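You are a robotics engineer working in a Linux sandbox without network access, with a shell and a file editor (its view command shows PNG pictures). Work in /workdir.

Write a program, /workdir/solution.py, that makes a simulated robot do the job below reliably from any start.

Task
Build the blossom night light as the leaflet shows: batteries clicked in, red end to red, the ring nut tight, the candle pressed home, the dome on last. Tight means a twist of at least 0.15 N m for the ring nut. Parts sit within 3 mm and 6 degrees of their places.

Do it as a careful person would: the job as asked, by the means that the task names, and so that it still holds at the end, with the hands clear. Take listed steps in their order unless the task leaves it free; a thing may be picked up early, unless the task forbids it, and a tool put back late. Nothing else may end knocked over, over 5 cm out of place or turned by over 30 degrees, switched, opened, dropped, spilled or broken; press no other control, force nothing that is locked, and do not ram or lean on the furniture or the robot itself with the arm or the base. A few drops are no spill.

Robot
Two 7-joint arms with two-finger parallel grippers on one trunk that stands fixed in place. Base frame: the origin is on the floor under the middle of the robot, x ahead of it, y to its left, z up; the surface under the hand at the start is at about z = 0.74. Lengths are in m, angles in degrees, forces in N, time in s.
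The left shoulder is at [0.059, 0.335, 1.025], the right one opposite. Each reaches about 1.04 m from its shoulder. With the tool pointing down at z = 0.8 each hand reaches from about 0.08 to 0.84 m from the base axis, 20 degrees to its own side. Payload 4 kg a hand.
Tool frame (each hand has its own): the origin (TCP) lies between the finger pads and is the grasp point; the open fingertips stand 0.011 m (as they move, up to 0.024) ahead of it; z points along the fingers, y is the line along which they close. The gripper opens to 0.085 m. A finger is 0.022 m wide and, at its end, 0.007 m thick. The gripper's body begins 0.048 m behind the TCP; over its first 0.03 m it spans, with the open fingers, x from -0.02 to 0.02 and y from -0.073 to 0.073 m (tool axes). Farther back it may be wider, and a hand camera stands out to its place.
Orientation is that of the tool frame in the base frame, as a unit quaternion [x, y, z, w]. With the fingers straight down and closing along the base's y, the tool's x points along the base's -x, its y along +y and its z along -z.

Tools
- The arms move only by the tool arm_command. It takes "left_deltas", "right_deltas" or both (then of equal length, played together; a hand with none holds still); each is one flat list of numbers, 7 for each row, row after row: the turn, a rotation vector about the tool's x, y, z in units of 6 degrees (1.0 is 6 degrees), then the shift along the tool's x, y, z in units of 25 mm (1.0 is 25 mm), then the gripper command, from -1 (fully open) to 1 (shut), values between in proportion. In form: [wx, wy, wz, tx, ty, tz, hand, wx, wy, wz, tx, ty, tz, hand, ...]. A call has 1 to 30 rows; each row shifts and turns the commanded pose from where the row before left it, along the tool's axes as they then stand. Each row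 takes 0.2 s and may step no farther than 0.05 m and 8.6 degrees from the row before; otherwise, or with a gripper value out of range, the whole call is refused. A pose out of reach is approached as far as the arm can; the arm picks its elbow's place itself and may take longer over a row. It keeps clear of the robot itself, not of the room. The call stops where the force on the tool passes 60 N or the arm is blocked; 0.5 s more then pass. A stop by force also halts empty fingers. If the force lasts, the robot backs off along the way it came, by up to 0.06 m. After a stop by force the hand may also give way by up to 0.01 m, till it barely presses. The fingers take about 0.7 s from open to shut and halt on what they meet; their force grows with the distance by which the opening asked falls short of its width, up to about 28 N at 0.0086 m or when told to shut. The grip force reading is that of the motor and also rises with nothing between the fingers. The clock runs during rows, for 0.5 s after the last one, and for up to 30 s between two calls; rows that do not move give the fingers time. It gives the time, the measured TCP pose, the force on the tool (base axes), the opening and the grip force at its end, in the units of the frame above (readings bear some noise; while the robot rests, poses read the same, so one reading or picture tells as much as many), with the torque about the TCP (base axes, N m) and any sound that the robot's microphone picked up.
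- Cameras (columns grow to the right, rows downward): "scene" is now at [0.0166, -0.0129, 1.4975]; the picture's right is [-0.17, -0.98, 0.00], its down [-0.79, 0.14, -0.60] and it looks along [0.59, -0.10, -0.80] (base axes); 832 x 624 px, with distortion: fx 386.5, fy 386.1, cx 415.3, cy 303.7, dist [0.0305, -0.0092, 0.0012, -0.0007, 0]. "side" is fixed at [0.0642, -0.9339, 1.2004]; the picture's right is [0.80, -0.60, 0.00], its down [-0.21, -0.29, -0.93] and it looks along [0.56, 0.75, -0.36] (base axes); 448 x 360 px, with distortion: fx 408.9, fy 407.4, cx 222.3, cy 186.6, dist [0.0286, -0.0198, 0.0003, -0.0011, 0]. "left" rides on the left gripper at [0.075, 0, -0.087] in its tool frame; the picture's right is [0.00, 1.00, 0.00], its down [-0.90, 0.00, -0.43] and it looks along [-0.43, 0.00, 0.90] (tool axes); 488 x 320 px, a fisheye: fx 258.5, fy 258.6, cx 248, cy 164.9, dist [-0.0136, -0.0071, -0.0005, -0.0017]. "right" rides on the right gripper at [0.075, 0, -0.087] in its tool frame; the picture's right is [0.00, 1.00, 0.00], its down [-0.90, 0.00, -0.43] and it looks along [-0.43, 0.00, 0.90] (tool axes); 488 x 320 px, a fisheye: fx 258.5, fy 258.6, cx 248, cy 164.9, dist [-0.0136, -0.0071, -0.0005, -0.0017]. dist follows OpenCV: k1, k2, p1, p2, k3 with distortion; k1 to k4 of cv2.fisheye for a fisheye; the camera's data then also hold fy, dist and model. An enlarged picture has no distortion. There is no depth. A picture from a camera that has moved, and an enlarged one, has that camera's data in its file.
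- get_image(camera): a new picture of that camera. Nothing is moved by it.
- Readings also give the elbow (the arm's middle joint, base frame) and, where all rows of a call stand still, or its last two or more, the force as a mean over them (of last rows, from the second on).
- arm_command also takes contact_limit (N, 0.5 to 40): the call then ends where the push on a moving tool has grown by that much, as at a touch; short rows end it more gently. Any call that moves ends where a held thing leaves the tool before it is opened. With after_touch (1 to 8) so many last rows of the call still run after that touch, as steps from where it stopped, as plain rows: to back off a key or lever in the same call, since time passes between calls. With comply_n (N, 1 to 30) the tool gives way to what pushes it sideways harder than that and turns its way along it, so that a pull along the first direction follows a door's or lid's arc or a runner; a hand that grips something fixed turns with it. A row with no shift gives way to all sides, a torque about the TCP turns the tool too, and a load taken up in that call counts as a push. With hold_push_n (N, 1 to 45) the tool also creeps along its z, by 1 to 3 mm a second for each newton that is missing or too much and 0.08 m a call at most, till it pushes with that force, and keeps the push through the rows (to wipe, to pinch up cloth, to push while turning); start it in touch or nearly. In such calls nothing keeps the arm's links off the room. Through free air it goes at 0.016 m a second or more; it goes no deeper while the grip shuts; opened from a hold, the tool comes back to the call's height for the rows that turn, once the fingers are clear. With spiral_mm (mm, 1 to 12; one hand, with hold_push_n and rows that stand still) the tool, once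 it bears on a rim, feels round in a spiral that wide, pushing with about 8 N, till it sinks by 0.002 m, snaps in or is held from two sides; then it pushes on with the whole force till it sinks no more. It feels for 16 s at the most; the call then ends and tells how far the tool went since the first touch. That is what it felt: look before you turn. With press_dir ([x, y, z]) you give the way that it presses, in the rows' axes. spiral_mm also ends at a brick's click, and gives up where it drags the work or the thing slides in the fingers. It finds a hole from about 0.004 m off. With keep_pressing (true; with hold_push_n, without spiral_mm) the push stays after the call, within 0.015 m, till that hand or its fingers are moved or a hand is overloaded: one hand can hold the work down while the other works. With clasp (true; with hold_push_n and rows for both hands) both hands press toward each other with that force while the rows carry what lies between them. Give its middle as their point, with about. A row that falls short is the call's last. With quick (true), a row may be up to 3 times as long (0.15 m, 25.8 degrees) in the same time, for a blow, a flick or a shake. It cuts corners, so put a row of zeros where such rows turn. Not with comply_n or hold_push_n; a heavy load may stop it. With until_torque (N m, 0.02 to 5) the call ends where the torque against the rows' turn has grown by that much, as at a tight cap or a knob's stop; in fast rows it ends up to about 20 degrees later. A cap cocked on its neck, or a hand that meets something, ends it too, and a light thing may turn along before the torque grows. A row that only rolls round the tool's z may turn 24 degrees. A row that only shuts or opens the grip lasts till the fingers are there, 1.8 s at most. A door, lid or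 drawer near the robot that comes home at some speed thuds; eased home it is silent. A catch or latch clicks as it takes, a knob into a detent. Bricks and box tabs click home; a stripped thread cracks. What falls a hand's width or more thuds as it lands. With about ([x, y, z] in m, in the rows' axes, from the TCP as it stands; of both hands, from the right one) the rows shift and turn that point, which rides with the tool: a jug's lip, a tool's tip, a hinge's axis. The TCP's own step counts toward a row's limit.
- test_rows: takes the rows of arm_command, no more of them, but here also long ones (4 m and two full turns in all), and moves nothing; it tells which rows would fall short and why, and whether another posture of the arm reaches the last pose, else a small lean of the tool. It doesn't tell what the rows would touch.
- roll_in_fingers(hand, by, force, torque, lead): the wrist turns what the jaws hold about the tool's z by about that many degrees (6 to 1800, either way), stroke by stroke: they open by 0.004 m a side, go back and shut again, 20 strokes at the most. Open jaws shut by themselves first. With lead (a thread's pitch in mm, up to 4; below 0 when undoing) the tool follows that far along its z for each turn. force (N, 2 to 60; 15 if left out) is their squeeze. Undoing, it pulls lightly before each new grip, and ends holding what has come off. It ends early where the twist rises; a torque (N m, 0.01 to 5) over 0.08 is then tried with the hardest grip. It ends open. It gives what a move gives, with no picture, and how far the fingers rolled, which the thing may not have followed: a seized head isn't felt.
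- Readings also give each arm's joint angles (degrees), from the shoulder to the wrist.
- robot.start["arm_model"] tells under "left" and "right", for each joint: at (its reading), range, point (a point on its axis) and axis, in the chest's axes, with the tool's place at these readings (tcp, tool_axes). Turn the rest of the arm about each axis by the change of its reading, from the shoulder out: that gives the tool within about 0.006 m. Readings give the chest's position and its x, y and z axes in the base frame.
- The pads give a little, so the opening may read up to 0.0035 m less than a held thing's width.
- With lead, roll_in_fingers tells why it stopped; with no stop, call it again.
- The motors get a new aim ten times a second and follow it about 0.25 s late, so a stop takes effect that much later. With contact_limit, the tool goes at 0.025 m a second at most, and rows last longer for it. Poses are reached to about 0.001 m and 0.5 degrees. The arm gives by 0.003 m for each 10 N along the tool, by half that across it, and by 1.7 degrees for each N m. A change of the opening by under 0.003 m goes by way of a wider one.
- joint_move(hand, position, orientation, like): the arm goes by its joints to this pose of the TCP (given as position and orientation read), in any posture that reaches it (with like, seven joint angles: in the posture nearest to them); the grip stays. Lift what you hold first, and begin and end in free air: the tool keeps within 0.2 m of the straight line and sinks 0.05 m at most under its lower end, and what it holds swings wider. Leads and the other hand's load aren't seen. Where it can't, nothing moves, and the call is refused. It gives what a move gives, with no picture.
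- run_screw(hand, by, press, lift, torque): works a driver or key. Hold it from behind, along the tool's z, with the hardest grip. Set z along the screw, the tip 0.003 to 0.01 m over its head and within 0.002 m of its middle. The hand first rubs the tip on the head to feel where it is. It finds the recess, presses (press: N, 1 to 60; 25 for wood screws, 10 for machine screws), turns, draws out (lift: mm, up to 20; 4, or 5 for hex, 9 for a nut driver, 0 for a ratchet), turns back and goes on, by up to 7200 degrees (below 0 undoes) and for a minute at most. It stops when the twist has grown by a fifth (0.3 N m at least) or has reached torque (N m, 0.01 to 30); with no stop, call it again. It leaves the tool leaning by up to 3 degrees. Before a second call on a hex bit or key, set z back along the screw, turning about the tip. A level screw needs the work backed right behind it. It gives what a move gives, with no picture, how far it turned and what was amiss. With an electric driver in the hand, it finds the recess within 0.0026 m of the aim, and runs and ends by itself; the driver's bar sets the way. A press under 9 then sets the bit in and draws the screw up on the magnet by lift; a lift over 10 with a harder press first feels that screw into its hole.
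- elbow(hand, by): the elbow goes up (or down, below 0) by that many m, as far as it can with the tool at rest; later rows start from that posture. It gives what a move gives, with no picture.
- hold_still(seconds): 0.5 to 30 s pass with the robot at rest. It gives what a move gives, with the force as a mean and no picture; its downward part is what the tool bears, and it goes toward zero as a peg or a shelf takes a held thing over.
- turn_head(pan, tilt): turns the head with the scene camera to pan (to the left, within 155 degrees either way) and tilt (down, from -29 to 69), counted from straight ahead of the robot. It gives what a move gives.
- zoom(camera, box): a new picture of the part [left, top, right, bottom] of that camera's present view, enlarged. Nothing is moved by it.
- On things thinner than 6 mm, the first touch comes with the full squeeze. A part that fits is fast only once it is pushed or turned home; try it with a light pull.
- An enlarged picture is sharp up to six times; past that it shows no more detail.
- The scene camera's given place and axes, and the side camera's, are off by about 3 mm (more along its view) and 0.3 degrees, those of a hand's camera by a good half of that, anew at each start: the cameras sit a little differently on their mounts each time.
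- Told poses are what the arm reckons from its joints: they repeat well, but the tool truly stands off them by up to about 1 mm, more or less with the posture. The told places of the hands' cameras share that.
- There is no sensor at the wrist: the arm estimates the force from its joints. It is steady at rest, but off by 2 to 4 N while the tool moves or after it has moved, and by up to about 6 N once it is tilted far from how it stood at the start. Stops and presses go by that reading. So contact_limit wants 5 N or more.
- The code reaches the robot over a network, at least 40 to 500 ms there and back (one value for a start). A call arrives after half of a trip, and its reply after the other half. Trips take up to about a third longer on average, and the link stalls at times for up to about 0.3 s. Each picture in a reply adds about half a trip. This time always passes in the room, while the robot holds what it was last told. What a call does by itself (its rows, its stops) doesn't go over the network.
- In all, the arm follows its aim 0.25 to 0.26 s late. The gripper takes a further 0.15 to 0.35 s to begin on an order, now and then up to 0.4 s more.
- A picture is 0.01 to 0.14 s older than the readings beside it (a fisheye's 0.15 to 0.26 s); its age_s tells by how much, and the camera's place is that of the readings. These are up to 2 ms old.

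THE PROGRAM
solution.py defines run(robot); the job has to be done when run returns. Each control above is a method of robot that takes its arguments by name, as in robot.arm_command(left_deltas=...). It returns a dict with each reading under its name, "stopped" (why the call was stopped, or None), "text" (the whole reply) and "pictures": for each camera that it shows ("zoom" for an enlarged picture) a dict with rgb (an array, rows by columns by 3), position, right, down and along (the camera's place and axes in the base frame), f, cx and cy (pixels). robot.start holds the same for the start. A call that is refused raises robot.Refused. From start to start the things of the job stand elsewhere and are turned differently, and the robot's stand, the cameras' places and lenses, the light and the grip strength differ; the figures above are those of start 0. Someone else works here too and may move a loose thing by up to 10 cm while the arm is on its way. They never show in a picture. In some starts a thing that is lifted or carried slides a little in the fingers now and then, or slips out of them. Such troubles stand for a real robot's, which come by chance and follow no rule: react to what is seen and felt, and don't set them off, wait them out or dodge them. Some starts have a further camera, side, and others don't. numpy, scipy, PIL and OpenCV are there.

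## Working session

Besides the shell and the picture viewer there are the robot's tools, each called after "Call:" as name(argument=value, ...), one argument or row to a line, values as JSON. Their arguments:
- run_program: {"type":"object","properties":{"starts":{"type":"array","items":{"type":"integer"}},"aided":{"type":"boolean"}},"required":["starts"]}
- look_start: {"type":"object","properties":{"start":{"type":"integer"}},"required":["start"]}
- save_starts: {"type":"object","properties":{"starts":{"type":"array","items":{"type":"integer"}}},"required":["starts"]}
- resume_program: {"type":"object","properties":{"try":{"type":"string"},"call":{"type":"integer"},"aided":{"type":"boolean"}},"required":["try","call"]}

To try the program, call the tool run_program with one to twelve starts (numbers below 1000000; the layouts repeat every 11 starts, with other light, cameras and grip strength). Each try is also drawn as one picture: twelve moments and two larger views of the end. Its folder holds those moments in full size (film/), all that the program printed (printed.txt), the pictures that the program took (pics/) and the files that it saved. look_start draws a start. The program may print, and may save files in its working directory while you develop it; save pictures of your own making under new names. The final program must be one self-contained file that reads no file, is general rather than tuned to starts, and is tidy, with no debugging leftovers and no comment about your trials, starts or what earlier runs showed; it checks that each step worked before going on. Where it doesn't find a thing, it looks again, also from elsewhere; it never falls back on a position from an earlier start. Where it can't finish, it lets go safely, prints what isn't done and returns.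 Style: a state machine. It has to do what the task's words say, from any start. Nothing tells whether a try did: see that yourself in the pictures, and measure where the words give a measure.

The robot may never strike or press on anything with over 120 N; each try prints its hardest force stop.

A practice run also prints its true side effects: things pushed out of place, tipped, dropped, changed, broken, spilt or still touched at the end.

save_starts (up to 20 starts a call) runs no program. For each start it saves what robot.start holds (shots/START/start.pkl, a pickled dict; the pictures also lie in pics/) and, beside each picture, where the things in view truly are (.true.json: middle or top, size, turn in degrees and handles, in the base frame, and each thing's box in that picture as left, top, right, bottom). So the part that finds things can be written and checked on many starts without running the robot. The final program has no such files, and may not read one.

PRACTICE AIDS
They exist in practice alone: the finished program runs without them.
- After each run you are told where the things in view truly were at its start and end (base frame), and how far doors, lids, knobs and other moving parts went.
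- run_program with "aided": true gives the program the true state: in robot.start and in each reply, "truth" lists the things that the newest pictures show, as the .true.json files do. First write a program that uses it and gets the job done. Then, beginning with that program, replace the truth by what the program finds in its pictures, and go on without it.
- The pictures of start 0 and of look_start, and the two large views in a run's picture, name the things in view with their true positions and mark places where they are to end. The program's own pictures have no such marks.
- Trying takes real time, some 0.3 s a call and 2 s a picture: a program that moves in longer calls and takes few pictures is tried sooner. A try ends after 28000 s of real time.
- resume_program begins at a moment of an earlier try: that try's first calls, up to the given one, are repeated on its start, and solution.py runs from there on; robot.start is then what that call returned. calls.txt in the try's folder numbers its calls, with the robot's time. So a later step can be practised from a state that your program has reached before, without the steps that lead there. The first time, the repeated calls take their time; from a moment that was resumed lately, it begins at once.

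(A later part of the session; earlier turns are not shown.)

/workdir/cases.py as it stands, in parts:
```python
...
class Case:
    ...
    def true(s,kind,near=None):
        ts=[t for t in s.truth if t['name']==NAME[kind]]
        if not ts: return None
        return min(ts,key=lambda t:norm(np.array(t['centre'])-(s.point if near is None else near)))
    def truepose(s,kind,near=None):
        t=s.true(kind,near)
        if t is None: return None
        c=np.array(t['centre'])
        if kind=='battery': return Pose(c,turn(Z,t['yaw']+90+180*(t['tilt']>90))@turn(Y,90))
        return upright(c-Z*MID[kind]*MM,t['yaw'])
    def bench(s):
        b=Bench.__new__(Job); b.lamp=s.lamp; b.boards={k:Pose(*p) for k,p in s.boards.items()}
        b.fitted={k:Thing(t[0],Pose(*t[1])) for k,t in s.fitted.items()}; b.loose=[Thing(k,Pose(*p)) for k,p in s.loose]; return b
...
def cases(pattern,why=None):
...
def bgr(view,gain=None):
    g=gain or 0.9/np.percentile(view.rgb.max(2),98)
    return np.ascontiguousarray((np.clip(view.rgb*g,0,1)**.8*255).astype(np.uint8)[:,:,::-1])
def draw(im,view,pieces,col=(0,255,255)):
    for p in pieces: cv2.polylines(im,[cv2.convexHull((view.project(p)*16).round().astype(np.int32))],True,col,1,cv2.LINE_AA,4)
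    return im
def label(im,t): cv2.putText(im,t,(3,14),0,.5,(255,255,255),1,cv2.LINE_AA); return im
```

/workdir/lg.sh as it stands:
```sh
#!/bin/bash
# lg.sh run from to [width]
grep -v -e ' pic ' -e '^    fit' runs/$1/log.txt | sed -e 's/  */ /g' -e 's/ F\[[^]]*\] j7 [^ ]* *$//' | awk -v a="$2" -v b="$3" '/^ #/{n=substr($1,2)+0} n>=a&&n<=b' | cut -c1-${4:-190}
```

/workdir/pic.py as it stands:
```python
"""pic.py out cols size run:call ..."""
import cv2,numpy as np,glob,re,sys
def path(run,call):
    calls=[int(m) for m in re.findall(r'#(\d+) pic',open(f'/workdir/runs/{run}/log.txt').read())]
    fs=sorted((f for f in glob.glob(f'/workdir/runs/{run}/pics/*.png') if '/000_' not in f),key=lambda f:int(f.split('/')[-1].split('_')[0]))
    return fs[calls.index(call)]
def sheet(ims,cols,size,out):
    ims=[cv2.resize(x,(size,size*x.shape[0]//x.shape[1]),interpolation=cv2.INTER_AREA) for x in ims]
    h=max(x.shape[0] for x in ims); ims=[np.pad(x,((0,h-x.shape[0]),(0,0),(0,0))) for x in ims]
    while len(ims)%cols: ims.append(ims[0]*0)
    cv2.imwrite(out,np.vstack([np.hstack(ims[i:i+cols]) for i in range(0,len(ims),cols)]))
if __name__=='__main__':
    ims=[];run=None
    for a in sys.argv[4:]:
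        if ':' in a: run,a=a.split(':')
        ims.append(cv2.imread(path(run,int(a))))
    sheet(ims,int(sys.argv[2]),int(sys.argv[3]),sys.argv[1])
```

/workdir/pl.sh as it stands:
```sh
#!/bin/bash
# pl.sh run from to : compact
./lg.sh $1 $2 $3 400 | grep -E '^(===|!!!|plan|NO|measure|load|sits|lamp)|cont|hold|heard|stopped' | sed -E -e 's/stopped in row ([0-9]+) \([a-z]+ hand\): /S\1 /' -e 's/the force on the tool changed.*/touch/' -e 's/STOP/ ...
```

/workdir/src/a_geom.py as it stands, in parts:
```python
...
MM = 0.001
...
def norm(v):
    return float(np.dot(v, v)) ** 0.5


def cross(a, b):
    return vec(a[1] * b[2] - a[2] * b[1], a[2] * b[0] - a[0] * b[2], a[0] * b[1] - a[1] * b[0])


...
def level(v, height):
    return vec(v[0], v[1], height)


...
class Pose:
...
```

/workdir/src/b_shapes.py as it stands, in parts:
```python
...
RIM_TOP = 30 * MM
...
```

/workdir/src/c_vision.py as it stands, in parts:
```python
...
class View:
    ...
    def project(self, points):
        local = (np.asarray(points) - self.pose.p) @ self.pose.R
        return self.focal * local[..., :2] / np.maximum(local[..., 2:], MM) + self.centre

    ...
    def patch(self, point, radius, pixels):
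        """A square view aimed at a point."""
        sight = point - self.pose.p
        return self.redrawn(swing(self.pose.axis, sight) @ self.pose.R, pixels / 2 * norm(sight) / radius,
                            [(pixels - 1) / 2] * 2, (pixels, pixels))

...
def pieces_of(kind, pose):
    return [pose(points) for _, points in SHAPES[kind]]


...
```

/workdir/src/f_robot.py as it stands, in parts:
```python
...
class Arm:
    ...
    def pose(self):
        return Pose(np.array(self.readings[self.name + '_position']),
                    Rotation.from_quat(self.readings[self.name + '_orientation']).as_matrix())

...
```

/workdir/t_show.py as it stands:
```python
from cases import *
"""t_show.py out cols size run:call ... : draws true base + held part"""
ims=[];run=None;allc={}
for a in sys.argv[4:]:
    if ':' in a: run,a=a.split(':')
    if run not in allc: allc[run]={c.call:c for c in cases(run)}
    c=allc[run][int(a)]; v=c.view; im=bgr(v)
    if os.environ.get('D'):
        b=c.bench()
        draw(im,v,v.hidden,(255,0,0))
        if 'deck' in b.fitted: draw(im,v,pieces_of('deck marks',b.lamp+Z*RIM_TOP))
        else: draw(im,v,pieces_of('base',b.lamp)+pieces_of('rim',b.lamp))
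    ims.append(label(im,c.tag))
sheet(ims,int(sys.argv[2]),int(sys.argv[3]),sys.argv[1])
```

```bash
cd /workdir; cat cases.py; grep ' pic ' runs/016_start19/log.txt | sed -n 22,40p | tr '\n' ' '; for r in 12 14; do ./pl.sh 016_start$r 32 100 | awk '/fit_deck/{exit} {print}'; done
```

```text
import pickle,build,sys,time,glob,os
exec(build.source())
from pic import path,sheet
np.set_printoptions(precision=2,suppress=True,linewidth=160)
NAME = {'pink': 'blossom pick', 'yellow': 'blossom pick', 'leaf': 'leaf pick', 'battery': 'battery', 'nut': 'ring nut', 'candle': 'electric candle', 'deck': 'deck', 'dome': 'dome', 'base': 'lamp base'}
MID = {'pink': 25.5, 'yellow': 25.5, 'leaf': 22, 'battery': 0, 'nut': 5.5, 'candle': 42.5, 'deck': 11, 'dome': 77.5, 'base': 32}
def fv(v, k=1000, d=1): return '[' + ' '.join(f'{x*k:.{d}f}' for x in v) + ']'
class Case:
    def __init__(s,run,d): s.__dict__.update(d); s.run=run; s.d=d; s.tool=Pose(*d['tool']); s.lamp=d['lamp'] and Pose(*d['lamp'])
    @property
    def view(s):
        rgb=cv2.imread(path(s.run,s.call))[:,:,::-1]
        v=View(np.maximum(rgb,1).astype(np.float32)/255/s.balance,Pose(*s.pose),s.f,s.c)
        v.hidden=[s.tool(p) for p in finger_pieces(s.opening+(2*MM if s.held else 0))] if s.cam!='scene' else s.hidden
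        return v
    def true(s,kind,near=None):
        ts=[t for t in s.truth if t['name']==NAME[kind]]
        if not ts: return None
        return min(ts,key=lambda t:norm(np.array(t['centre'])-(s.point if near is None else near)))
    def truepose(s,kind,near=None):
        t=s.true(kind,near)
        if t is None: return None
        c=np.array(t['centre'])
        if kind=='battery': return Pose(c,turn(Z,t['yaw']+90+180*(t['tilt']>90))@turn(Y,90))
        return upright(c-Z*MID[kind]*MM,t['yaw'])
    def bench(s):
        b=Bench.__new__(Job); b.lamp=s.lamp; b.boards={k:Pose(*p) for k,p in s.boards.items()}
        b.fitted={k:Thing(t[0],Pose(*t[1])) for k,t in s.fitted.items()}; b.loose=[Thing(k,Pose(*p)) for k,p in s.loose]; return b
    @property
    def tag(s): return f'{s.run[1:3]}s{s.run[9:]}#{s.call}'
def cases(pattern,why=None):
    out=[]
    for r in sorted(glob.glob('/workdir/runs/'+pattern)):
        if not os.path.exists(r+'/cases.pkl'): continue
        f=open(r+'/cases.pkl','rb')
        while True:
            try: d=pickle.load(f)
            except Exception: break
            c=Case(os.path.basename(r),d)
            if why is None or why in c.why: out.append(c)
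    return out
def bgr(view,gain=None):
    g=gain or 0.9/np.percentile(view.rgb.max(2),98)
    return np.ascontiguousarray((np.clip(view.rgb*g,0,1)**.8*255).astype(np.uint8)[:,:,::-1])
def draw(im,view,pieces,col=(0,255,255)):
    for p in pieces: cv2.polylines(im,[cv2.convexHull((view.project(p)*16).round().astype(np.int32))],True,col,1,cv2.LINE_AA,4)
    return im
def label(im,t): cv2.putText(im,t,(3,14),0,.5,(255,255,255),1,cv2.LINE_AA); return im
  #41 pic right   #44 pic right   #45 pic right   #50 pic right   #53 pic left   #55 pic left   #59 pic left   #62 pic left   #63 pic left   #71 pic left   #72 pic left   #80 pic left   #81 pic left   #88 pic scene   #89 pic scene   #90 pic scene   #91 pic scene   #92 pic scene   #93 pic scene measure 0s battery [405.4 70.4 747.0] y-54.4 t90.0 h-54 ERR [-0.6 0.4 0.0] true y-144 t0
plan battery [405 70 747] t90 left c3.3 w14 take f-54 l0 -> lamp ('battery', 0) f2 l12 0s
 #38 74s l2 [406.4 70.7 767.8] f-54 l0 op27.6 F[-0 -0 0] cont8 
load battery t90.0 t0 in [-1.0 0.1 20.7] [57.3 0.1] TRUEin [0.4 0.8 20.7]
lamp y-88.6 ERR [-0.1 -0.9 0.0] y-88  
load battery t90.0 t12 in [-1.0 0.1 20.7] [57.3 0.1] TRUEin [0.2 0.2 20.8]
 #45 83s l3 [581.2 -5.0 795.7] f2 l12 op14.0 F[1 -0 0] cont10 
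 #46 85s l6 [581.0 -4.0 781.2] f2 l12 op14.0 F[-3 1 2] cont14 heard: snap
lamp y-88.6 ERR [0.7 -0.1 0.0] y-89  
=== fit_battery at 88s call 49
plan battery [378 282 747] t90 right c2.7 w14 take f83 l0 -> lamp ('battery', 1) f1 l12 0s
measure 0s battery [379.2 282.1 747.0] y85.4 t90.0 h85 ERR [0.2 -0.9 0.0] true y-5 t0
plan battery [379 282 747] t90 right c2.9 w14 take f85 l0 -> lamp ('battery', 1) f1 l12 0s
 #56 107s r2 [379.6 282.0 766.7] f85 l0 op28.1 F[-0 0 -1] cont8 
load battery t90.0 t2 in [0.0 0.0 19.7] [57.3 0.0] TRUEin [1.0 0.1 19.7]
lamp y-88.3 ERR [0.6 -0.0 0.0] y-89  
load battery t88.2 t10 in [0.0 0.1 20.4] [57.3 -0.0] TRUEin [1.4 0.2 19.6]
 #63 117s r3 [584.0 -84.4 796.4] f2 l12 op14.0 F[2 0 2] cont10 
 #64 119s r6 [583.6 -84.0 780.2] f2 l12 op14.0 F[-5 0 11] cont14 heard: snap
lamp y-87.8 ERR [0.3 0.1 0.0] y-88  
=== fit_battery at 122s call 67
measure 0s battery [781.7 -4.3 747.0] y-73.7 t90.0 h-74 ERR [-1.3 0.7 0.0] true y-163 t0
plan battery [782 -4 747] t90 left c6.3 w14 take f-76 l18 -> lamp ('battery', 0) f6 l17 0s
 #38 76s l2 [778.2 -5.5 770.4] f-76 l18 op21.6 F[1 1 2] cont8 
load battery t90.2 t2 in [-7.3 -0.1 22.8] [55.1 -0.0] TRUEin [-4.6 -0.7 23.6]
lamp y-85.7 ERR [-0.6 -0.5 0.0] y-86  
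load battery t88.9 t17 in [-7.7 -0.3 24.1] [55.2 -0.0] TRUEin [-5.1 -1.4 24.4]
 #45 86s l3 [640.9 -162.5 801.5] f6 l16 op13.9 F[2 -0 2] cont10 
 #46 88s l6 [640.8 -163.2 785.7] f6 l16 op13.9 F[2 -0 2] cont14 heard: snap
lamp y-85.7 ERR [-1.0 0.7 0.0] y-86  
=== fit_battery at 91s call 49
plan battery [624 241 747] t90 right c7.6 w14 take f93 l18 -> lamp ('battery', 1) f3 l17 0s
measure 0s battery [625.6 241.6 747.0] y93.7 t90.0 h94 ERR [0.6 -1.4 0.0] true y3 t0
plan battery [626 242 747] t90 right c8.2 w14 take f96 l18 -> lamp ('battery', 1) f3 l17 0s
 #56 113s r2 [622.1 242.1 770.0] f96 l18 op22.4 F[-2 1 1] cont8 
load battery t89.8 t1 in [-7.4 0.1 22.4] [55.1 -0.1] TRUEin [-6.1 0.3 22.8]
lamp y-86.5 ERR [-0.7 1.1 0.0] y-86  
load battery t89.9 t13 in [-7.4 0.1 22.4] [55.1 -0.1] TRUEin [-6.6 -0.4 22.5]
 #63 125s r3 [647.7 -238.4 801.2] f2 l17 op14.5 F[-3 1 1] cont10 
 #64 127s r7 [648.3 -239.2 784.1] f2 l17 op14.5 F[-2 -1 2] cont14 heard: snap
lamp y-86.0 ERR [-1.3 0.8 0.0] y-86  
=== fit_battery at 131s call 67
```

```bash
cd /workdir; cat > t_held.py <<'E'
from cases import *
"""t_held.py out cols size run:call ... : draws believed held part + lamp marks"""
ims=[];run=None;allc={}
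for a in sys.argv[4:]:
    if ':' in a: run,a=a.split(':')
    if run not in allc: allc[run]={c.call:c for c in cases(run)}
    c=allc[run][int(a)]; v=c.view; im=bgr(v)
    if c.held: draw(im,v,pieces_of(c.held[0],c.tool@Pose(*c.held[1])))
    if os.environ.get('D'):
        b=c.bench()
        if 'deck' in b.fitted: draw(im,v,pieces_of('deck marks',b.lamp+Z*RIM_TOP),(255,255,0))
        else: draw(im,v,pieces_of('base marks',b.lamp),(255,255,0))
    ims.append(label(im,c.tag))
sheet(ims,int(sys.argv[2]),int(sys.argv[3]),sys.argv[1])
E
python3 t_held.py v/a.png 3 488 016_start19:59 63 72 62 71 50
```

```text
(no output)
```

View /workdir/v/a.png

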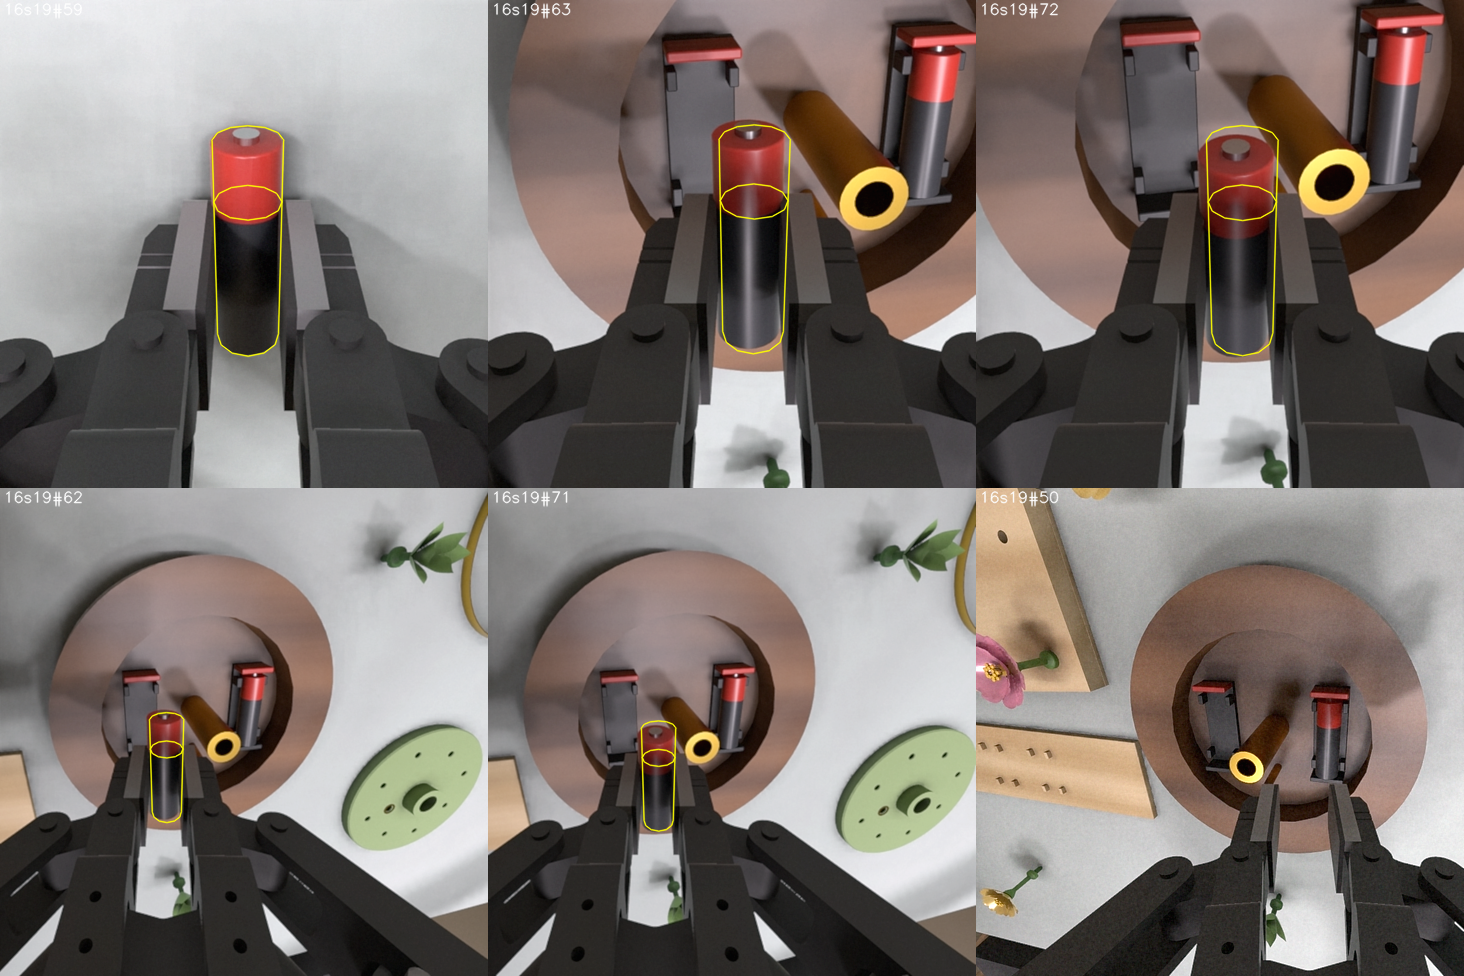

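```bash
cd /workdir; cat > t_b.py <<'E'
from cases import *
ims=[]
for c in cases('016*'):
    if c.cam=='scene': continue
    if not ('measure' in c.why or 'grip' in c.why): continue
    t=c.true('battery')
    if t is None or norm(np.array(t['centre'])-c.point)>0.03: continue
    if 'grip' in c.why and c.held[0]!='battery': continue
    v=c.view; P=c.truepose('battery'); 
    P=Pose(level(P.p,0.747),P.R)
    ax=P.axis
    s=np.arange(-40,40,0.05)
    def prof(h):
        px=v.project(P.p+np.outer(s*MM,ax)+Z*h*MM).astype(np.float32)
        return cv2.remap(v.rgb,px[:,:1],px[:,1:],cv2.INTER_LINEAR)[:,0]
    r=prof(7); red=r[:,0]-r[:,1]; red=red>0.4*red.max()
    i=np.nonzero(red)[0]
    cam=(v.pose.p-P.p)
    print(c.tag,c.cam,c.why[-2],'cam along',round(cam@ax*1000),'side',round(cam@cross(Z,ax)*1000),'h',round(cam[2]*1000),'red top',s[i[0]].round(1),s[i[-1]].round(1))
    pv=v.patch(P.p,0.035,400); im=bgr(pv); draw(im,pv,pieces_of('battery',P)); ims.append(label(im,c.tag))
sheet(ims[:12],4,360,'v/a.png')
E
python3 t_b.py
```

```text
16s12#34 left measure cam along 26 side -71 h 166 red top 9.5 24.3
16s12#36 left measure cam along 74 side 0 h 169 red top 9.0 24.7
16s12#40 left g cam along 75 side 0 h 108 red top 9.2 26.0
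16s12#52 right measure cam along 22 side -69 h 166 red top 9.1 24.0
16s12#54 right measure cam along 72 side -1 h 167 red top 9.0 24.1
16s12#58 right g cam along 73 side 1 h 105 red top 9.5 26.2
16s14#34 left measure cam along -10 side 45 h 183 red top 8.6 23.4
16s14#36 left measure cam along 41 side -25 h 186 red top 9.1 24.2
16s14#40 left g cam along 46 side -22 h 127 red top 7.7 23.0
16s14#52 right measure cam along -9 side -45 h 182 red top 8.5 23.1
16s14#54 right measure cam along 42 side 25 h 184 red top 8.3 23.4
16s14#58 right g cam along 48 side 22 h 126 red top 10.1 23.9
16s19#35 right measure cam along 27 side 73 h 170 red top 9.1 23.9
16s19#37 right measure cam along 76 side 2 h 171 red top 8.7 24.2
16s19#41 right g cam along 77 side 0 h 111 red top 9.6 27.7
16s19#53 left measure cam along 21 side 70 h 170 red top 8.7 23.7
16s19#55 left measure cam along 75 side 1 h 170 red top 9.7 26.0
16s19#59 left g cam along 74 side 0 h 111 red top 8.5 25.6
16s19#142 left measure cam along 24 side -71 h 170 red top 8.2 23.0
16s19#144 left measure cam along 73 side 1 h 171 red top 7.5 23.3
16s19#148 left g cam along 73 side 1 h 110 red top 7.3 24.1
```

View /workdir/v/a.png

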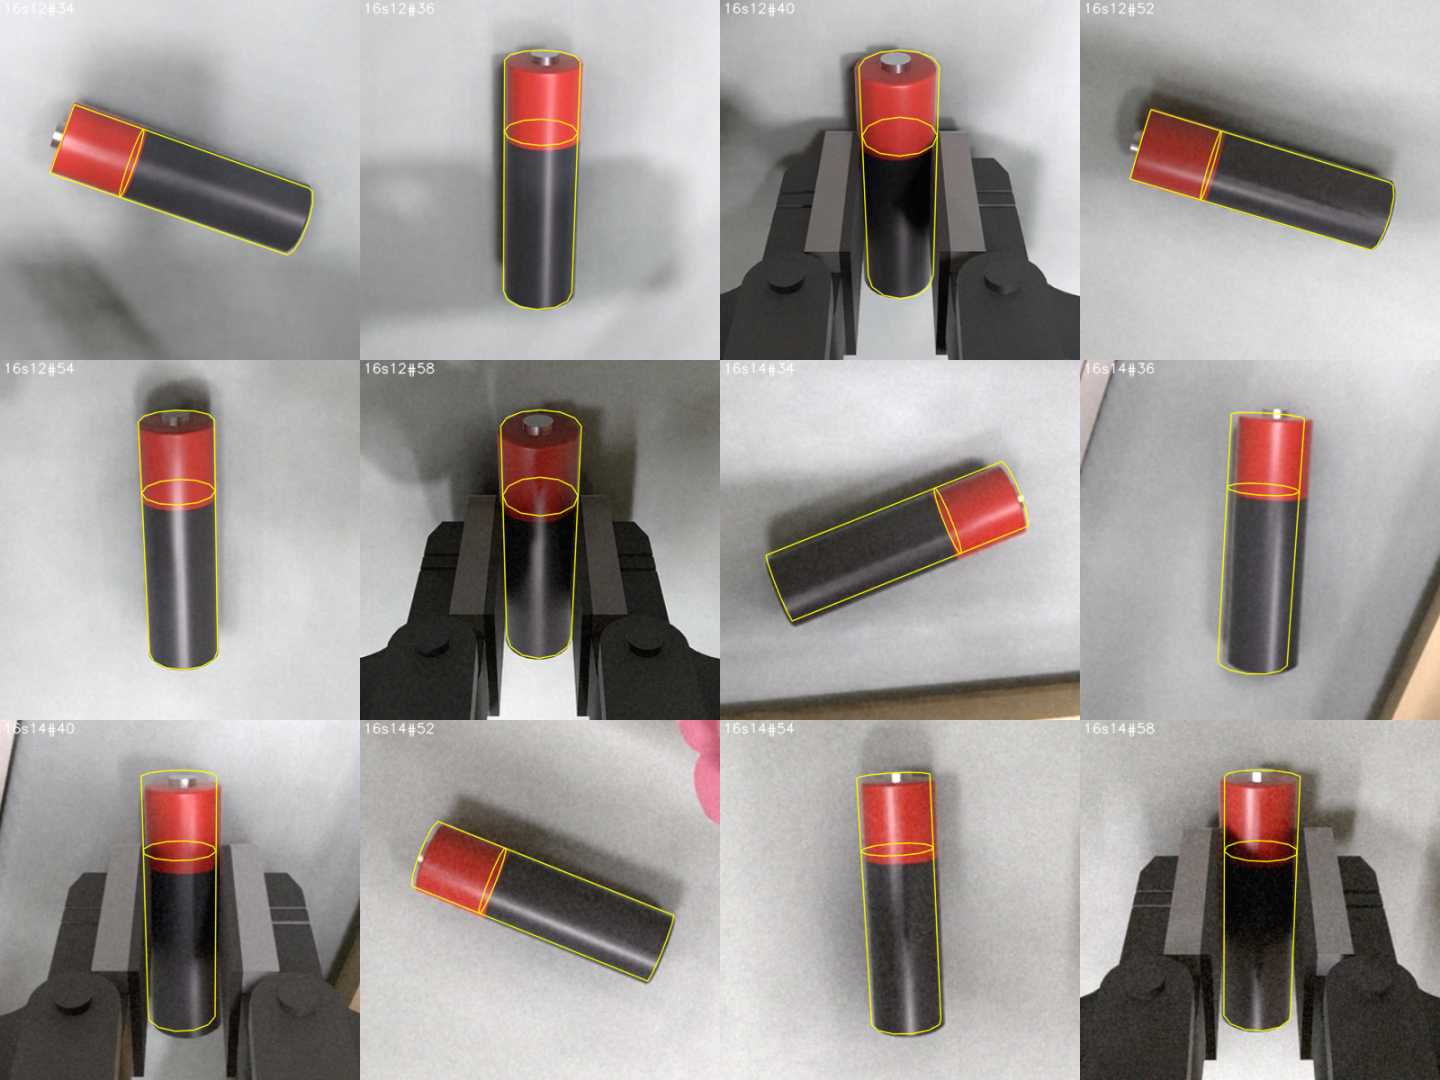

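```bash
cd /workdir; grep '#11 \|#25 \|#26 ' runs/016_start17/log.txt | cut -c1-400; head -c 1500 runs/016_start17/calls.txt; echo; grep -n '===\|!!!' runs/016_start14/log.txt | tr '\n' ' '; echo; grep -n '===\|!!!' runs/016_start12/log.txt| tr '\n' ' '
```

```text
  #11 26s l24 [659.9 178.4 1051.0] f-60 l1 op85.1 F[0 2 2] j7 27/39  
  #25 pic scene
  #26 pic scene
1 1.3 s turn_head
2 1.6 s get_image
3 6.8 s arm_command
4 12.5 s arm_command
5 12.9 s zoom
6 13.4 s zoom
7 14.0 s zoom
8 14.6 s zoom
9 15.1 s zoom
10 15.7 s zoom
11 25.8 s arm_command
12 30.1 s arm_command
13 30.4 s zoom
14 31.0 s zoom
15 31.5 s zoom
16 32.1 s zoom
17 32.7 s zoom
18 33.2 s zoom
19 39.6 s turn_head
20 39.9 s get_image
21 40.4 s zoom
22 41.0 s zoom
23 41.5 s zoom
24 42.1 s zoom
25 42.6 s zoom
26 43.2 s zoom
27 53.2 s arm_command
28 56.8 s arm_command
29 57.1 s zoom
30 57.6 s zoom
31 58.2 s zoom
32 58.7 s zoom
33 59.3 s zoom
34 59.8 s zoom
35 66.0 s turn_head
36 66.3 s get_image
37 66.9 s zoom
38 67.4 s zoom
39 68.0 s zoom
40 68.5 s zoom
41 69.0 s zoom
42 69.6 s zoom
43 78.5 s arm_command
44 82.8 s arm_command

1:=== prepare at 0s call 0 80:=== fit_battery at 55s call 31 114:=== fit_battery at 91s call 49 148:=== fit_battery at 131s call 67 149:=== fit_deck at 131s call 67 187:=== fit_nut at 162s call 86 220:!!! Hitch('the nut is not where it was') 221:=== recover at 211s call 108 243:=== fit_nut at 218s call 116 249:!!! Hitch('the nut is not where it was') 250:=== recover at 233s call 120 272:=== fit_nut at 241s call 128 300:=== tighten at 272s call 143 473:=== fit_candle at 365s call 223 503:=== fit_leaf at 400s call 240 541:=== fit_leaf at 426s call 258 579:=== fit_leaf at 454s call 276 594:!!! Hitch('the fingers did not close on the leaf') 595:=== recover at 476s call 285 614:=== fit_leaf at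 486s call 294 653:=== fit_leaf at 521s call 313 744:=== fit_leaf at 600s call 363 745:=== fit_blossom at 600s call 363 783:=== fit_blossom at 630s call 381 821:=== fit_blossom at 660s call 399 861:=== fit_blossom at 692s call 417 865:!!! Hitch('the left arm did not get where it was sent (out of reach)') 866:=== recover at 703s call 419 878:=== fit_blossom at 707s call 426 897:!!! Hitch('the left arm did not get where it was sent (out of reach)') 898:=== recover at 733s call 437 900:!!! Hitch('the left hand could not rise') 901:=== finish at 734s call 438 
1:=== prepare at 0s call 0 81:=== fit_battery at 54s call 32 114:=== fit_battery at 88s call 49 148:=== fit_battery at 122s call 67 149:=== fit_deck at 122s call 67 187:=== fit_nut at 153s call 86 217:=== tighten at 187s call 103 397:=== fit_candle at 271s call 185 429:=== fit_leaf at 302s call 204 468:=== fit_leaf at 335s call 223 508:=== fit_leaf at 373s call 243 546:=== fit_leaf at 398s call 261 584:=== fit_leaf at 425s call 279 585:=== fit_blossom at 425s call 279 623:=== fit_blossom at 452s call 297 667:=== fit_blossom at 489s call 321 685:!!! Hitch('the yellow left the fingers') 686:=== recover at 507s call 331 700:=== fit_blossom at 513s call 339 808:!!! Hitch('the pink pick does not find its hole') 809:=== recover at 620s call 424 823:=== fit_blossom at 630s call 433 884:=== fit_blossom at 686s call 476 921:!!! Hitch('the fingers did not close on the yellow') 922:=== finish at 738s call 498 
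```

```bash
cd /workdir; ./lg.sh 016_start14 395 440 260 | grep -v '^ [a-z]* \['; grep -n 'out of reach' runs/016_start1[24]/log.txt | cut -c1-330
```

```text
 #395 657s r11 [607.9 -230.0 836.5] f-75 l8 op40.8 F[0 0 3] j7 -58/-93 cont5 
load True yellow [607.4 -227.5 796.3] y-104.8 t0.8 h-74 ERR [-0.6 1.5 0.3] true y82 t1 in [2.9 0.5 40.2] [-7.0 -1.0] TRUEin [4.6 0.3 40.3]
 #397 658s r1 [606.7 -229.7 834.6] f-75 l8 op47.6
 #398 660s r5 [607.1 -229.3 884.9] f-75 l8 op47.6
lamp 0s base [648.2 -196.5 772.0] y-98.2 t0.0 h0 ERR [0.2 2.5 0.0] true y-97 t0 | deck [648.2 -196.5 781.0] y-98.2 t0.0 h0 ERR [-0.8 2.5 0.0] true y-98 t0
sits True yellow [607.8 -226.8 795.5] y-105.2 t0.0 h0 ERR [-0.2 2.2 -0.5] true y82 t0
=== fit_blossom at 660s call 399
plan pink [715 -344 740] t0 right c3.7 w40 take f90 l8 -> lamp ('pick', 6) f60 l8 1s
 #400 666s r14 [715.6 -338.6 864.7] f20 l8 op85.2
 #402 668s r4 [714.7 -337.9 864.0] f90 l8 op85.2
measure 0s pink [716.2 -345.1 765.5] y-0.0 t1.5 h75 ERR [-0.8 -1.1 -0.5] true y-33 t0
plan pink [716 -346 740] t2 right c3.6 w40 take f90 l8 -> lamp ('pick', 6) f60 l8 1s
 #404 672s r3 [716.8 -342.1 841.1] f90 l8 op54.4
 #405 674s r2 [715.8 -342.0 804.8] f90 l8 op54.4 F[-2 1 0] j7 64/74 cont8 
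 #406 676s r1 [715.7 -342.3 806.1] f90 l8 op40.8
load True pink [715.9 -345.1 765.5] y-0.0 t1.4 h92 ERR [-0.1 -1.1 -0.5] true y-33 t0 in [2.9 0.1 40.6] [-6.6 0.0] TRUEin [3.9 0.2 39.9]
 #408 678s r5 [716.5 -341.9 850.9] f90 l8 op40.8
 #409 682s r20 [618.2 -155.8 875.8] f60 l7 op40.8
lamp 1s base [647.6 -199.6 772.0] y-98.3 t0.0 h0 ERR [-0.4 -0.6 0.0] true y-97 t0 | deck [647.6 -199.6 781.0] y-98.3 t0.0 h0 ERR [-1.4 -0.6 0.0] true y-98 t0
load True pink [617.4 -156.8 836.0] y-29.9 t1.4 h-114 ERR [-0.6 -0.8 -0.0] true y-62 t1 in [3.3 -0.2 39.7] [-7.8 0.2] TRUEin [4.3 -0.1 39.6]
 #412 685s r2 [617.8 -156.4 848.6] f60 l8 op40.8 F[-1 0 0] j7 14/26 cont10 
 #413 688s r11 [619.6 -157.0 836.1] f60 l8 op40.8 F[-2 1 1] j7 15/26 cont5 stopped in row 11 (right hand): the force on the tool changed by as much as was asked; the commanded pose now lies on the row's line, as far along as the tool got
load True pink [618.2 -158.6 796.2] y-29.9 t0.5 h-36 ERR [-0.8 -0.6 0.2] true y-62 t0 in [3.2 -0.4 39.8] [-7.7 0.5] TRUEin [4.2 -0.1 39.9]
 #415 690s r1 [619.7 -157.0 836.1] f60 l8 op47.9
 #416 692s r5 [618.9 -157.1 886.3] f60 l8 op47.9
lamp 0s base [646.8 -199.9 772.0] y-97.7 t0.0 h0 ERR [-1.2 -0.9 0.0] true y-97 t0 | deck [646.8 -199.9 781.0] y-97.7 t0.0 h0 ERR [-2.2 -0.9 0.0] true y-98 t0
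sits True pink [616.2 -159.7 795.5] y-29.2 t0.0 h0 ERR [-2.8 -1.7 -0.5] true y-62 t0
=== fit_blossom at 692s call 417
plan pink [675 214 740] t0 left c0.8 w40 take f-15 l8 -> rack f-150 l8 1s
 #418 700s r21 [268.8 -598.6 1049.8] f-40 l0 op47.9
 #419 703s l23 [642.8 227.1 1048.3] f-56 l8 op85.2
!!! Hitch('the left arm did not get where it was sent (out of reach)')
=== recover at 703s call 419
 #420 707s l12 [271.4 601.9 1049.9] f40 l0 op85.2
survey 4s boards {'rack': ('[692.5 29.9 740.0]', 88.5), 'rest': ('[565.0 45.5 740.0]', 89.9), 'leaflet': ('[820.4 -196.7 740.0]', -0.2)} 
=== fit_blossom at 707s call 426
plan pink [675 214 740] t0 left c0.9 w40 take f0 l0 -> rack f-15 l0 1s
 #427 718s l22 [675.9 216.4 857.1] f-70 l0 op85.2
 #428 719s l1 [675.7 214.3 859.4] f-70 l0 op85.2
 #430 721s l4 [675.5 214.2 860.2] f0 l0 op85.2
measure 0s pink [675.7 215.6 765.5] y0.0 t2.5 h-45 ERR [-1.3 0.6 -0.5] true y166 t0
plan pink [675 216 740] t3 left c0.8 w40 take f15 l0 -> rack f0 l0 1s
 #432 725s l5 [676.1 215.2 834.6] f15 l0 op54.4
 #433 727s l2 [676.0 214.4 799.3] f15 l0 op54.4 F[0 0 -0] j7 -55/-39 cont8 
 #434 729s l1 [676.0 214.9 799.7] f15 l0 op39.9
load True pink [675.5 215.8 765.5] y0.0 t2.0 h-40 ERR [-1.5 -0.2 -0.5] true y166 t0 in [-0.1 -0.9 34.2] [0.9 1.5] TRUEin [1.4 -0.7 33.7]
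 #436 731s l5 [676.2 214.9 845.1] f15 l0 op39.9
 #437 733s l11 [668.9 107.3 846.9] f10 l1 op39.9
!!! Hitch('the left arm did not get where it was sent (out of reach)')
=== recover at 733s call 437
 #438 734s l6 [670.0 109.0 860.8] f10 l1 op39.9
!!! Hitch('the left hand could not rise')
=== finish at 734s call 438
 #439 736s l6 [671.2 111.2 874.2] f11 l1 op39.9
runs/016_start14/log.txt:865:!!! Hitch('the left arm did not get where it was sent (out of reach)')
runs/016_start14/log.txt:897:!!! Hitch('the left arm did not get where it was sent (out of reach)')
```

```bash
cd /workdir; cat > solution.py <<'E'
import numpy as np
def run(robot):
    s=robot.start
    print(s.get('text'))
    m=s.get('arm_model')
    if m: print({k:(np.round(v,3).tolist()) for k,v in m['left'].items()})
    r=robot.test_rows(left_deltas=[0,0,0,0,0,1,-1]*6)
    print(r['text'][:1200])
E
sed -n 1,12p runs/016_start14/log.txt | cut -c1-200
```

```text
=== prepare at 0s call 0
  #1 1s r0 [484.0 -247.5 1024.1] f180 l0 op85.2 F[0 -0 0] j7 140/152 pan-3 tilt53 
  #2 pic scene
  #3 7s l19 [269.4 600.5 1049.8] f40 l0 op85.2 F[-0 0 0] j7 21/-6  
  #4 13s r19 [270.5 -599.0 1050.1] f-40 l0 op85.2 F[-1 2 1] j7 18/-7  
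  #5 pic scene
  #6 pic scene
  #7 pic scene
  #8 pic scene
  #9 pic scene
  #10 pic scene
survey 4s boards {'rack': ('[695.2 24.4 740.0]', 89.3), 'rest': ('[566.9 39.7 740.0]', 90.7), 'leaflet': ('[823.4 -202.1 740.0]', 0.1)} 
```

Call:
resume_program(
  try="016_start17",
  call=11,
)

```text
start 17: the program crashed; ended at 26 s after 0 calls; force stops 0; side effects: none; picture: runs/017_start17/film.png
truly, at the start (base frame, m): lamp base middle [0.617, -0.096, 0.772], turned -91.0 degrees; deck middle [0.537, -0.389, 0.751], turned -72.0 degrees; leaf pick middle [0.638, 0.211, 0.762], turned -135.0 degrees; blossom pick middle [0.767, 0.294, 0.766], turned 146.0 degrees; leaf pick middle [0.481, -0.057, 0.762], turned 13.0 degrees; blossom pick middle [0.751, -0.018, 0.766], turned -31.0 degrees; leaf pick middle [0.777, 0.163, 0.762], turned -85.0 degrees; blossom pick middle [0.843, 0.17, 0.766], turned 39.0 degrees; leaf pick middle [0.695, -0.231, 0.762], turned -49.0 degrees; blossom pick middle [0.423, 0.117, 0.766], turned 147.0 degrees; dome middle [0.737, -0.364, 0.817], turned -87.0 degrees; battery middle [0.54, 0.037, 0.753], turned 64.0 degrees; battery middle [0.584, 0.327, 0.747], turned 105.0 degrees; ring nut middle [0.475, 0.297, 0.745], turned 153.0 degrees; electric candle middle [0.559, 0.226, 0.791], turned 90.0 degrees; cell rest middle [0.559, 0.136, 0.75], turned -90.0 degrees
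truly, at the end (base frame, m): lamp base middle [0.617, -0.096, 0.772], turned -91.0 degrees; deck middle [0.537, -0.389, 0.751], turned -72.0 degrees; leaf pick middle [0.638, 0.211, 0.762], turned -135.0 degrees; blossom pick middle [0.767, 0.294, 0.766], turned 146.0 degrees; leaf pick middle [0.481, -0.057, 0.762], turned 13.0 degrees; blossom pick middle [0.751, -0.018, 0.766], turned -31.0 degrees; leaf pick middle [0.777, 0.163, 0.762], turned -85.0 degrees; blossom pick middle [0.843, 0.17, 0.766], turned 39.0 degrees; leaf pick middle [0.695, -0.231, 0.762], turned -49.0 degrees; blossom pick middle [0.423, 0.117, 0.766], turned 147.0 degrees; dome middle [0.737, -0.364, 0.817], turned -87.0 degrees; battery middle [0.54, 0.037, 0.753], turned 64.0 degrees; battery middle [0.584, 0.327, 0.747], turned 105.0 degrees; ring nut middle [0.475, 0.297, 0.745], turned 153.0 degrees; electric candle middle [0.559, 0.226, 0.791], turned 90.0 degrees; pick rack middle [0.7, 0.145, 0.749], turned -90.0 degrees
time: 25.8
left_position: [0.66, 0.1783, 1.051]
left_orientation: [0.865, -0.502, 0.003, 0.004]
left_ft_force: [0.0, 2.0, 1.6]
left_torque: [-0.41, -0.11, 0.12]
left_opening: 0.0851
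left_grip_force: 0.0
left_joint angles: [175.4, -58.6, 99.7, 36.0, 63.0, 109.4, 26.6]
left_elbow: [0.4161, 0.3459, 1.2489]
left hand out of reach, approached as far as the arm can: row 13 (row 13: joint 1 at its end (1 is at the shoulder); short by 0.036 m and 7.0 degrees)
right_position: [0.2691, -0.5995, 1.0495]
right_orientation: [0.94, -0.342, 0.0, -0.002]
right_ft_force: [-2.1, -0.4, -0.1]
right_torque: [-0.01, -0.26, -0.02]
right_opening: 0.0851
right_grip_force: 0.1
right_joint angles: [-8.0, 6.0, 49.9, 101.5, -4.9, 74.8, 19.0]
right_elbow: [0.1069, -0.344, 1.4428]
left joints allow a turn about the tool's z of: [150.0, -200.0]
chest position: [0.0, 0.0001, 1.0248]
chest axes: [[1.0, 0.0, 0.0], [0.0, 1.0, 0.0], [0.0, 0.0, 1.0]]
head pan, tilt: [-2.9, 53.1]
Traceback (most recent call last):
  File "solution.py", line 6, in run
    if m: print({k:(np.round(v,3).tolist()) for k,v in m['left'].items()})
                    ~~~~~~~~^^^^^
numpy._core._exceptions._UFuncOutputCastingError: Cannot cast ufunc 'multiply' output from dtype('float64') to dtype('bool') with casting rule 'same_kind'
```

```bash
cd /workdir; python3 - <<'E'
import cv2,glob,numpy as np
ims=[cv2.resize(cv2.imread(glob.glob(f'shots/{n}/pics/*scene.png')[0]),(560,420)) for n in (0,3,4,7,8,9)]
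cv2.imwrite('v/a.png',np.vstack([np.hstack(ims[:3]),np.hstack(ims[3:])]))
E
./pl.sh 016_start14 86 143
```

```text
measure 0s nut [558.6 207.6 745.5] y0.0 t0.0 h0 ERR [-0.4 0.6 0.5] true y-130 t0
plan nut [559 208 740] t0 left c0.2 w32 take f-60 l0 -> room f-90 l0 0s
 #93 180s l2 [558.4 208.4 765.8] f-60 l0 op45.2 F[2 -1 1] cont8 
load nut t0.3 t0 in [0.7 -0.1 20.5] [-0.0 -0.0] TRUEin [2.1 -0.4 20.0]
load nut t1.0 t0 in [0.5 0.0 21.0] [1.0 -0.0] TRUEin [1.6 -0.1 20.3]
 #99 190s l2 [449.8 10.9 774.9] f-90 l1 op31.6 F[0 1 0] cont10 
 #100 191s l3 [450.1 10.7 766.0] f-90 l1 op31.3 F[1 -1 2] cont6 
plan nut [450 10 740] t0 right c0.3 w32 take f75 l0 -> lamp f45 l0 0s
!!! Hitch('the nut is not where it was')
=== recover at 211s call 108
=== fit_nut at 218s call 116
plan nut [451 9 740] t0 right c0.3 w32 take f75 l0 -> lamp f45 l0 0s
!!! Hitch('the nut is not where it was')
=== recover at 233s call 120
=== fit_nut at 241s call 128
plan nut [451 9 740] t0 right c0.3 w32 take f30 l0 -> lamp f-0 l0 0s
measure 0s nut [450.2 8.8 745.5] y0.0 t0.0 h0 ERR [-0.8 -0.2 0.5] true y-161 t0
plan nut [450 9 740] t0 right c0.3 w32 take f30 l0 -> lamp f-0 l0 0s
 #134 259s r2 [450.4 8.7 766.8] f30 l0 op45.2 F[-1 0 1] cont8 
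load nut t0.2 t0 in [-0.4 -0.9 21.3] [0.0 0.0] TRUEin [0.5 -0.0 20.8]
lamp y-86.9 ERR [-0.6 0.5 0.0] y-86 y-87
load nut t0.1 t0 in [-0.5 -0.8 20.1] [0.1 -0.0] TRUEin [-0.0 0.3 21.0]
 #141 269s r2 [645.7 -202.0 834.5] f0 l0 op31.3 F[-2 1 1] cont10 
 #142 270s r4 [645.7 -202.5 823.2] f0 l0 op31.3 F[-4 -0 4] cont6 
=== tighten at 272s call 143
lamp y-86.8 ERR [-0.4 0.4 0.0] y-86 y-87
```

View /workdir/v/a.png

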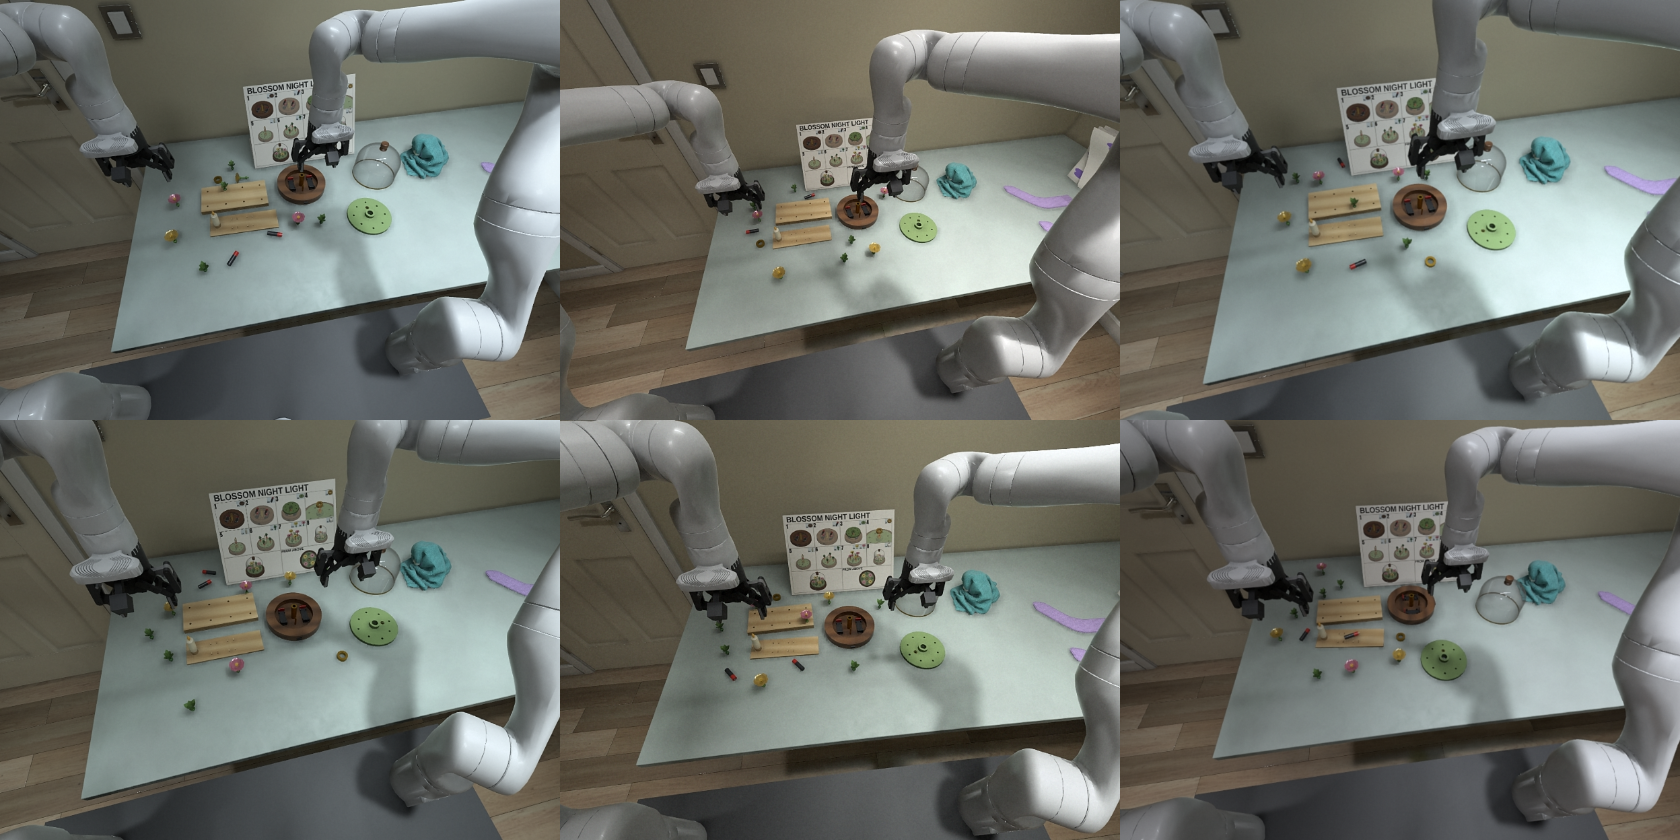

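```bash
cd /workdir; sed -n '208,220p;243,249p;579,594p' runs/016_start14/log.txt | cut -c1-170; python3 t_show.py v/a.png 4 400 016_start14:106 108 118 120 130 132 280 282
```

```text
load True nut [449.9 10.1 775.3] y-29.9 t1.0 h-88 ERR [-0.1 1.1 -0.7] true y-160 t0 in [0.5 0.0 21.0] [1.0 -0.0] TRUEin [1.6 -0.1 20.3]
  #99 190s l2 [449.8 10.9 774.9] f-90 l1 op31.6 F[0 1 0] j7 28/28 cont10 
  #100 191s l3 [450.1 10.7 766.0] f-90 l1 op31.3 F[1 -1 2] j7 28/27 cont6 
  #101 192s l1 [450.1 10.7 765.9] f-90 l1 op38.4 F[2 -2 1] j7 28/27  
  #102 195s l5 [450.4 11.0 814.7] f-90 l1 op38.4 F[1 1 0] j7 30/29  
plan nut [450 10 740] t0 right c0.3 w32 take f75 l0 -> lamp  f45 l0 0s
  #103 202s l26 [271.0 600.6 1048.8] f40 l0 op38.4 F[1 -1 -1] j7 15/-6  
  #104 207s r24 [445.7 11.8 825.0] f5 l0 op85.2 F[-2 1 1] j7 -45/-56  
  #105 209s r1 [449.9 9.1 826.3] f5 l0 op85.2 F[-2 2 1] j7 -44/-56  
  #106 pic right
  #107 211s r4 [450.4 10.6 826.4] f75 l0 op85.2 F[-2 2 1] j7 -5/14  
  #108 pic right
!!! Hitch('the nut is not where it was')
=== fit_nut at 218s call 116
plan nut [451 9 740] t0 right c0.3 w32 take f75 l0 -> lamp  f45 l0 0s
  #117 231s r24 [452.8 9.1 827.5] f5 l1 op85.2 F[-1 1 1] j7 -69/-56  
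  #118 pic right
  #119 233s r4 [450.6 8.9 827.4] f75 l0 op85.2 F[-0 1 2] j7 -11/15  
  #120 pic right
!!! Hitch('the nut is not where it was')
=== fit_leaf at 454s call 276
plan leaf [828 59 740] t0 left c5.1 w29 take f-45 l24 -> rack  f-60 l24 0s
  #277 460s r21 [270.4 -600.5 1053.5] f-40 l0 op36.7 F[-2 1 1] j7 13/-7  
  #278 460s r1 [270.9 -599.6 1049.5] f-40 l0 op36.7 F[-2 -0 -0] j7 13/-7  
  #279 467s l26 [818.5 71.0 849.7] f27 l24 op85.2 F[1 -0 1] j7 -34/-43  
  #280 pic left
  #281 469s l4 [817.5 70.6 850.5] f-45 l24 op85.2 F[0 -0 1] j7 19/27  
  #282 pic left
    fit leaf 0.94
    fit leaf 0.94
measure 0s leaf [828.6 60.7 762.0] y102.5 t0.5 h-112 ERR [-1.4 0.7 0.0] true y-18 t0
plan leaf [829 61 740] t1 left c5.2 w29 take f-45 l24 -> rack  f-60 l24 0s
  #283 472s l3 [824.8 64.1 827.9] f-45 l24 op43.2 F[1 1 1] j7 21/28  heard: thud
  #284 474s l2 [825.1 63.8 793.1] f-45 l24 op43.2 F[0 1 1] j7 20/28 cont8 
  #285 476s l1 [825.2 63.5 793.0] f-45 l24 op0.0 F[1 0 2] j7 20/28  
!!! Hitch('the fingers did not close on the leaf')
```

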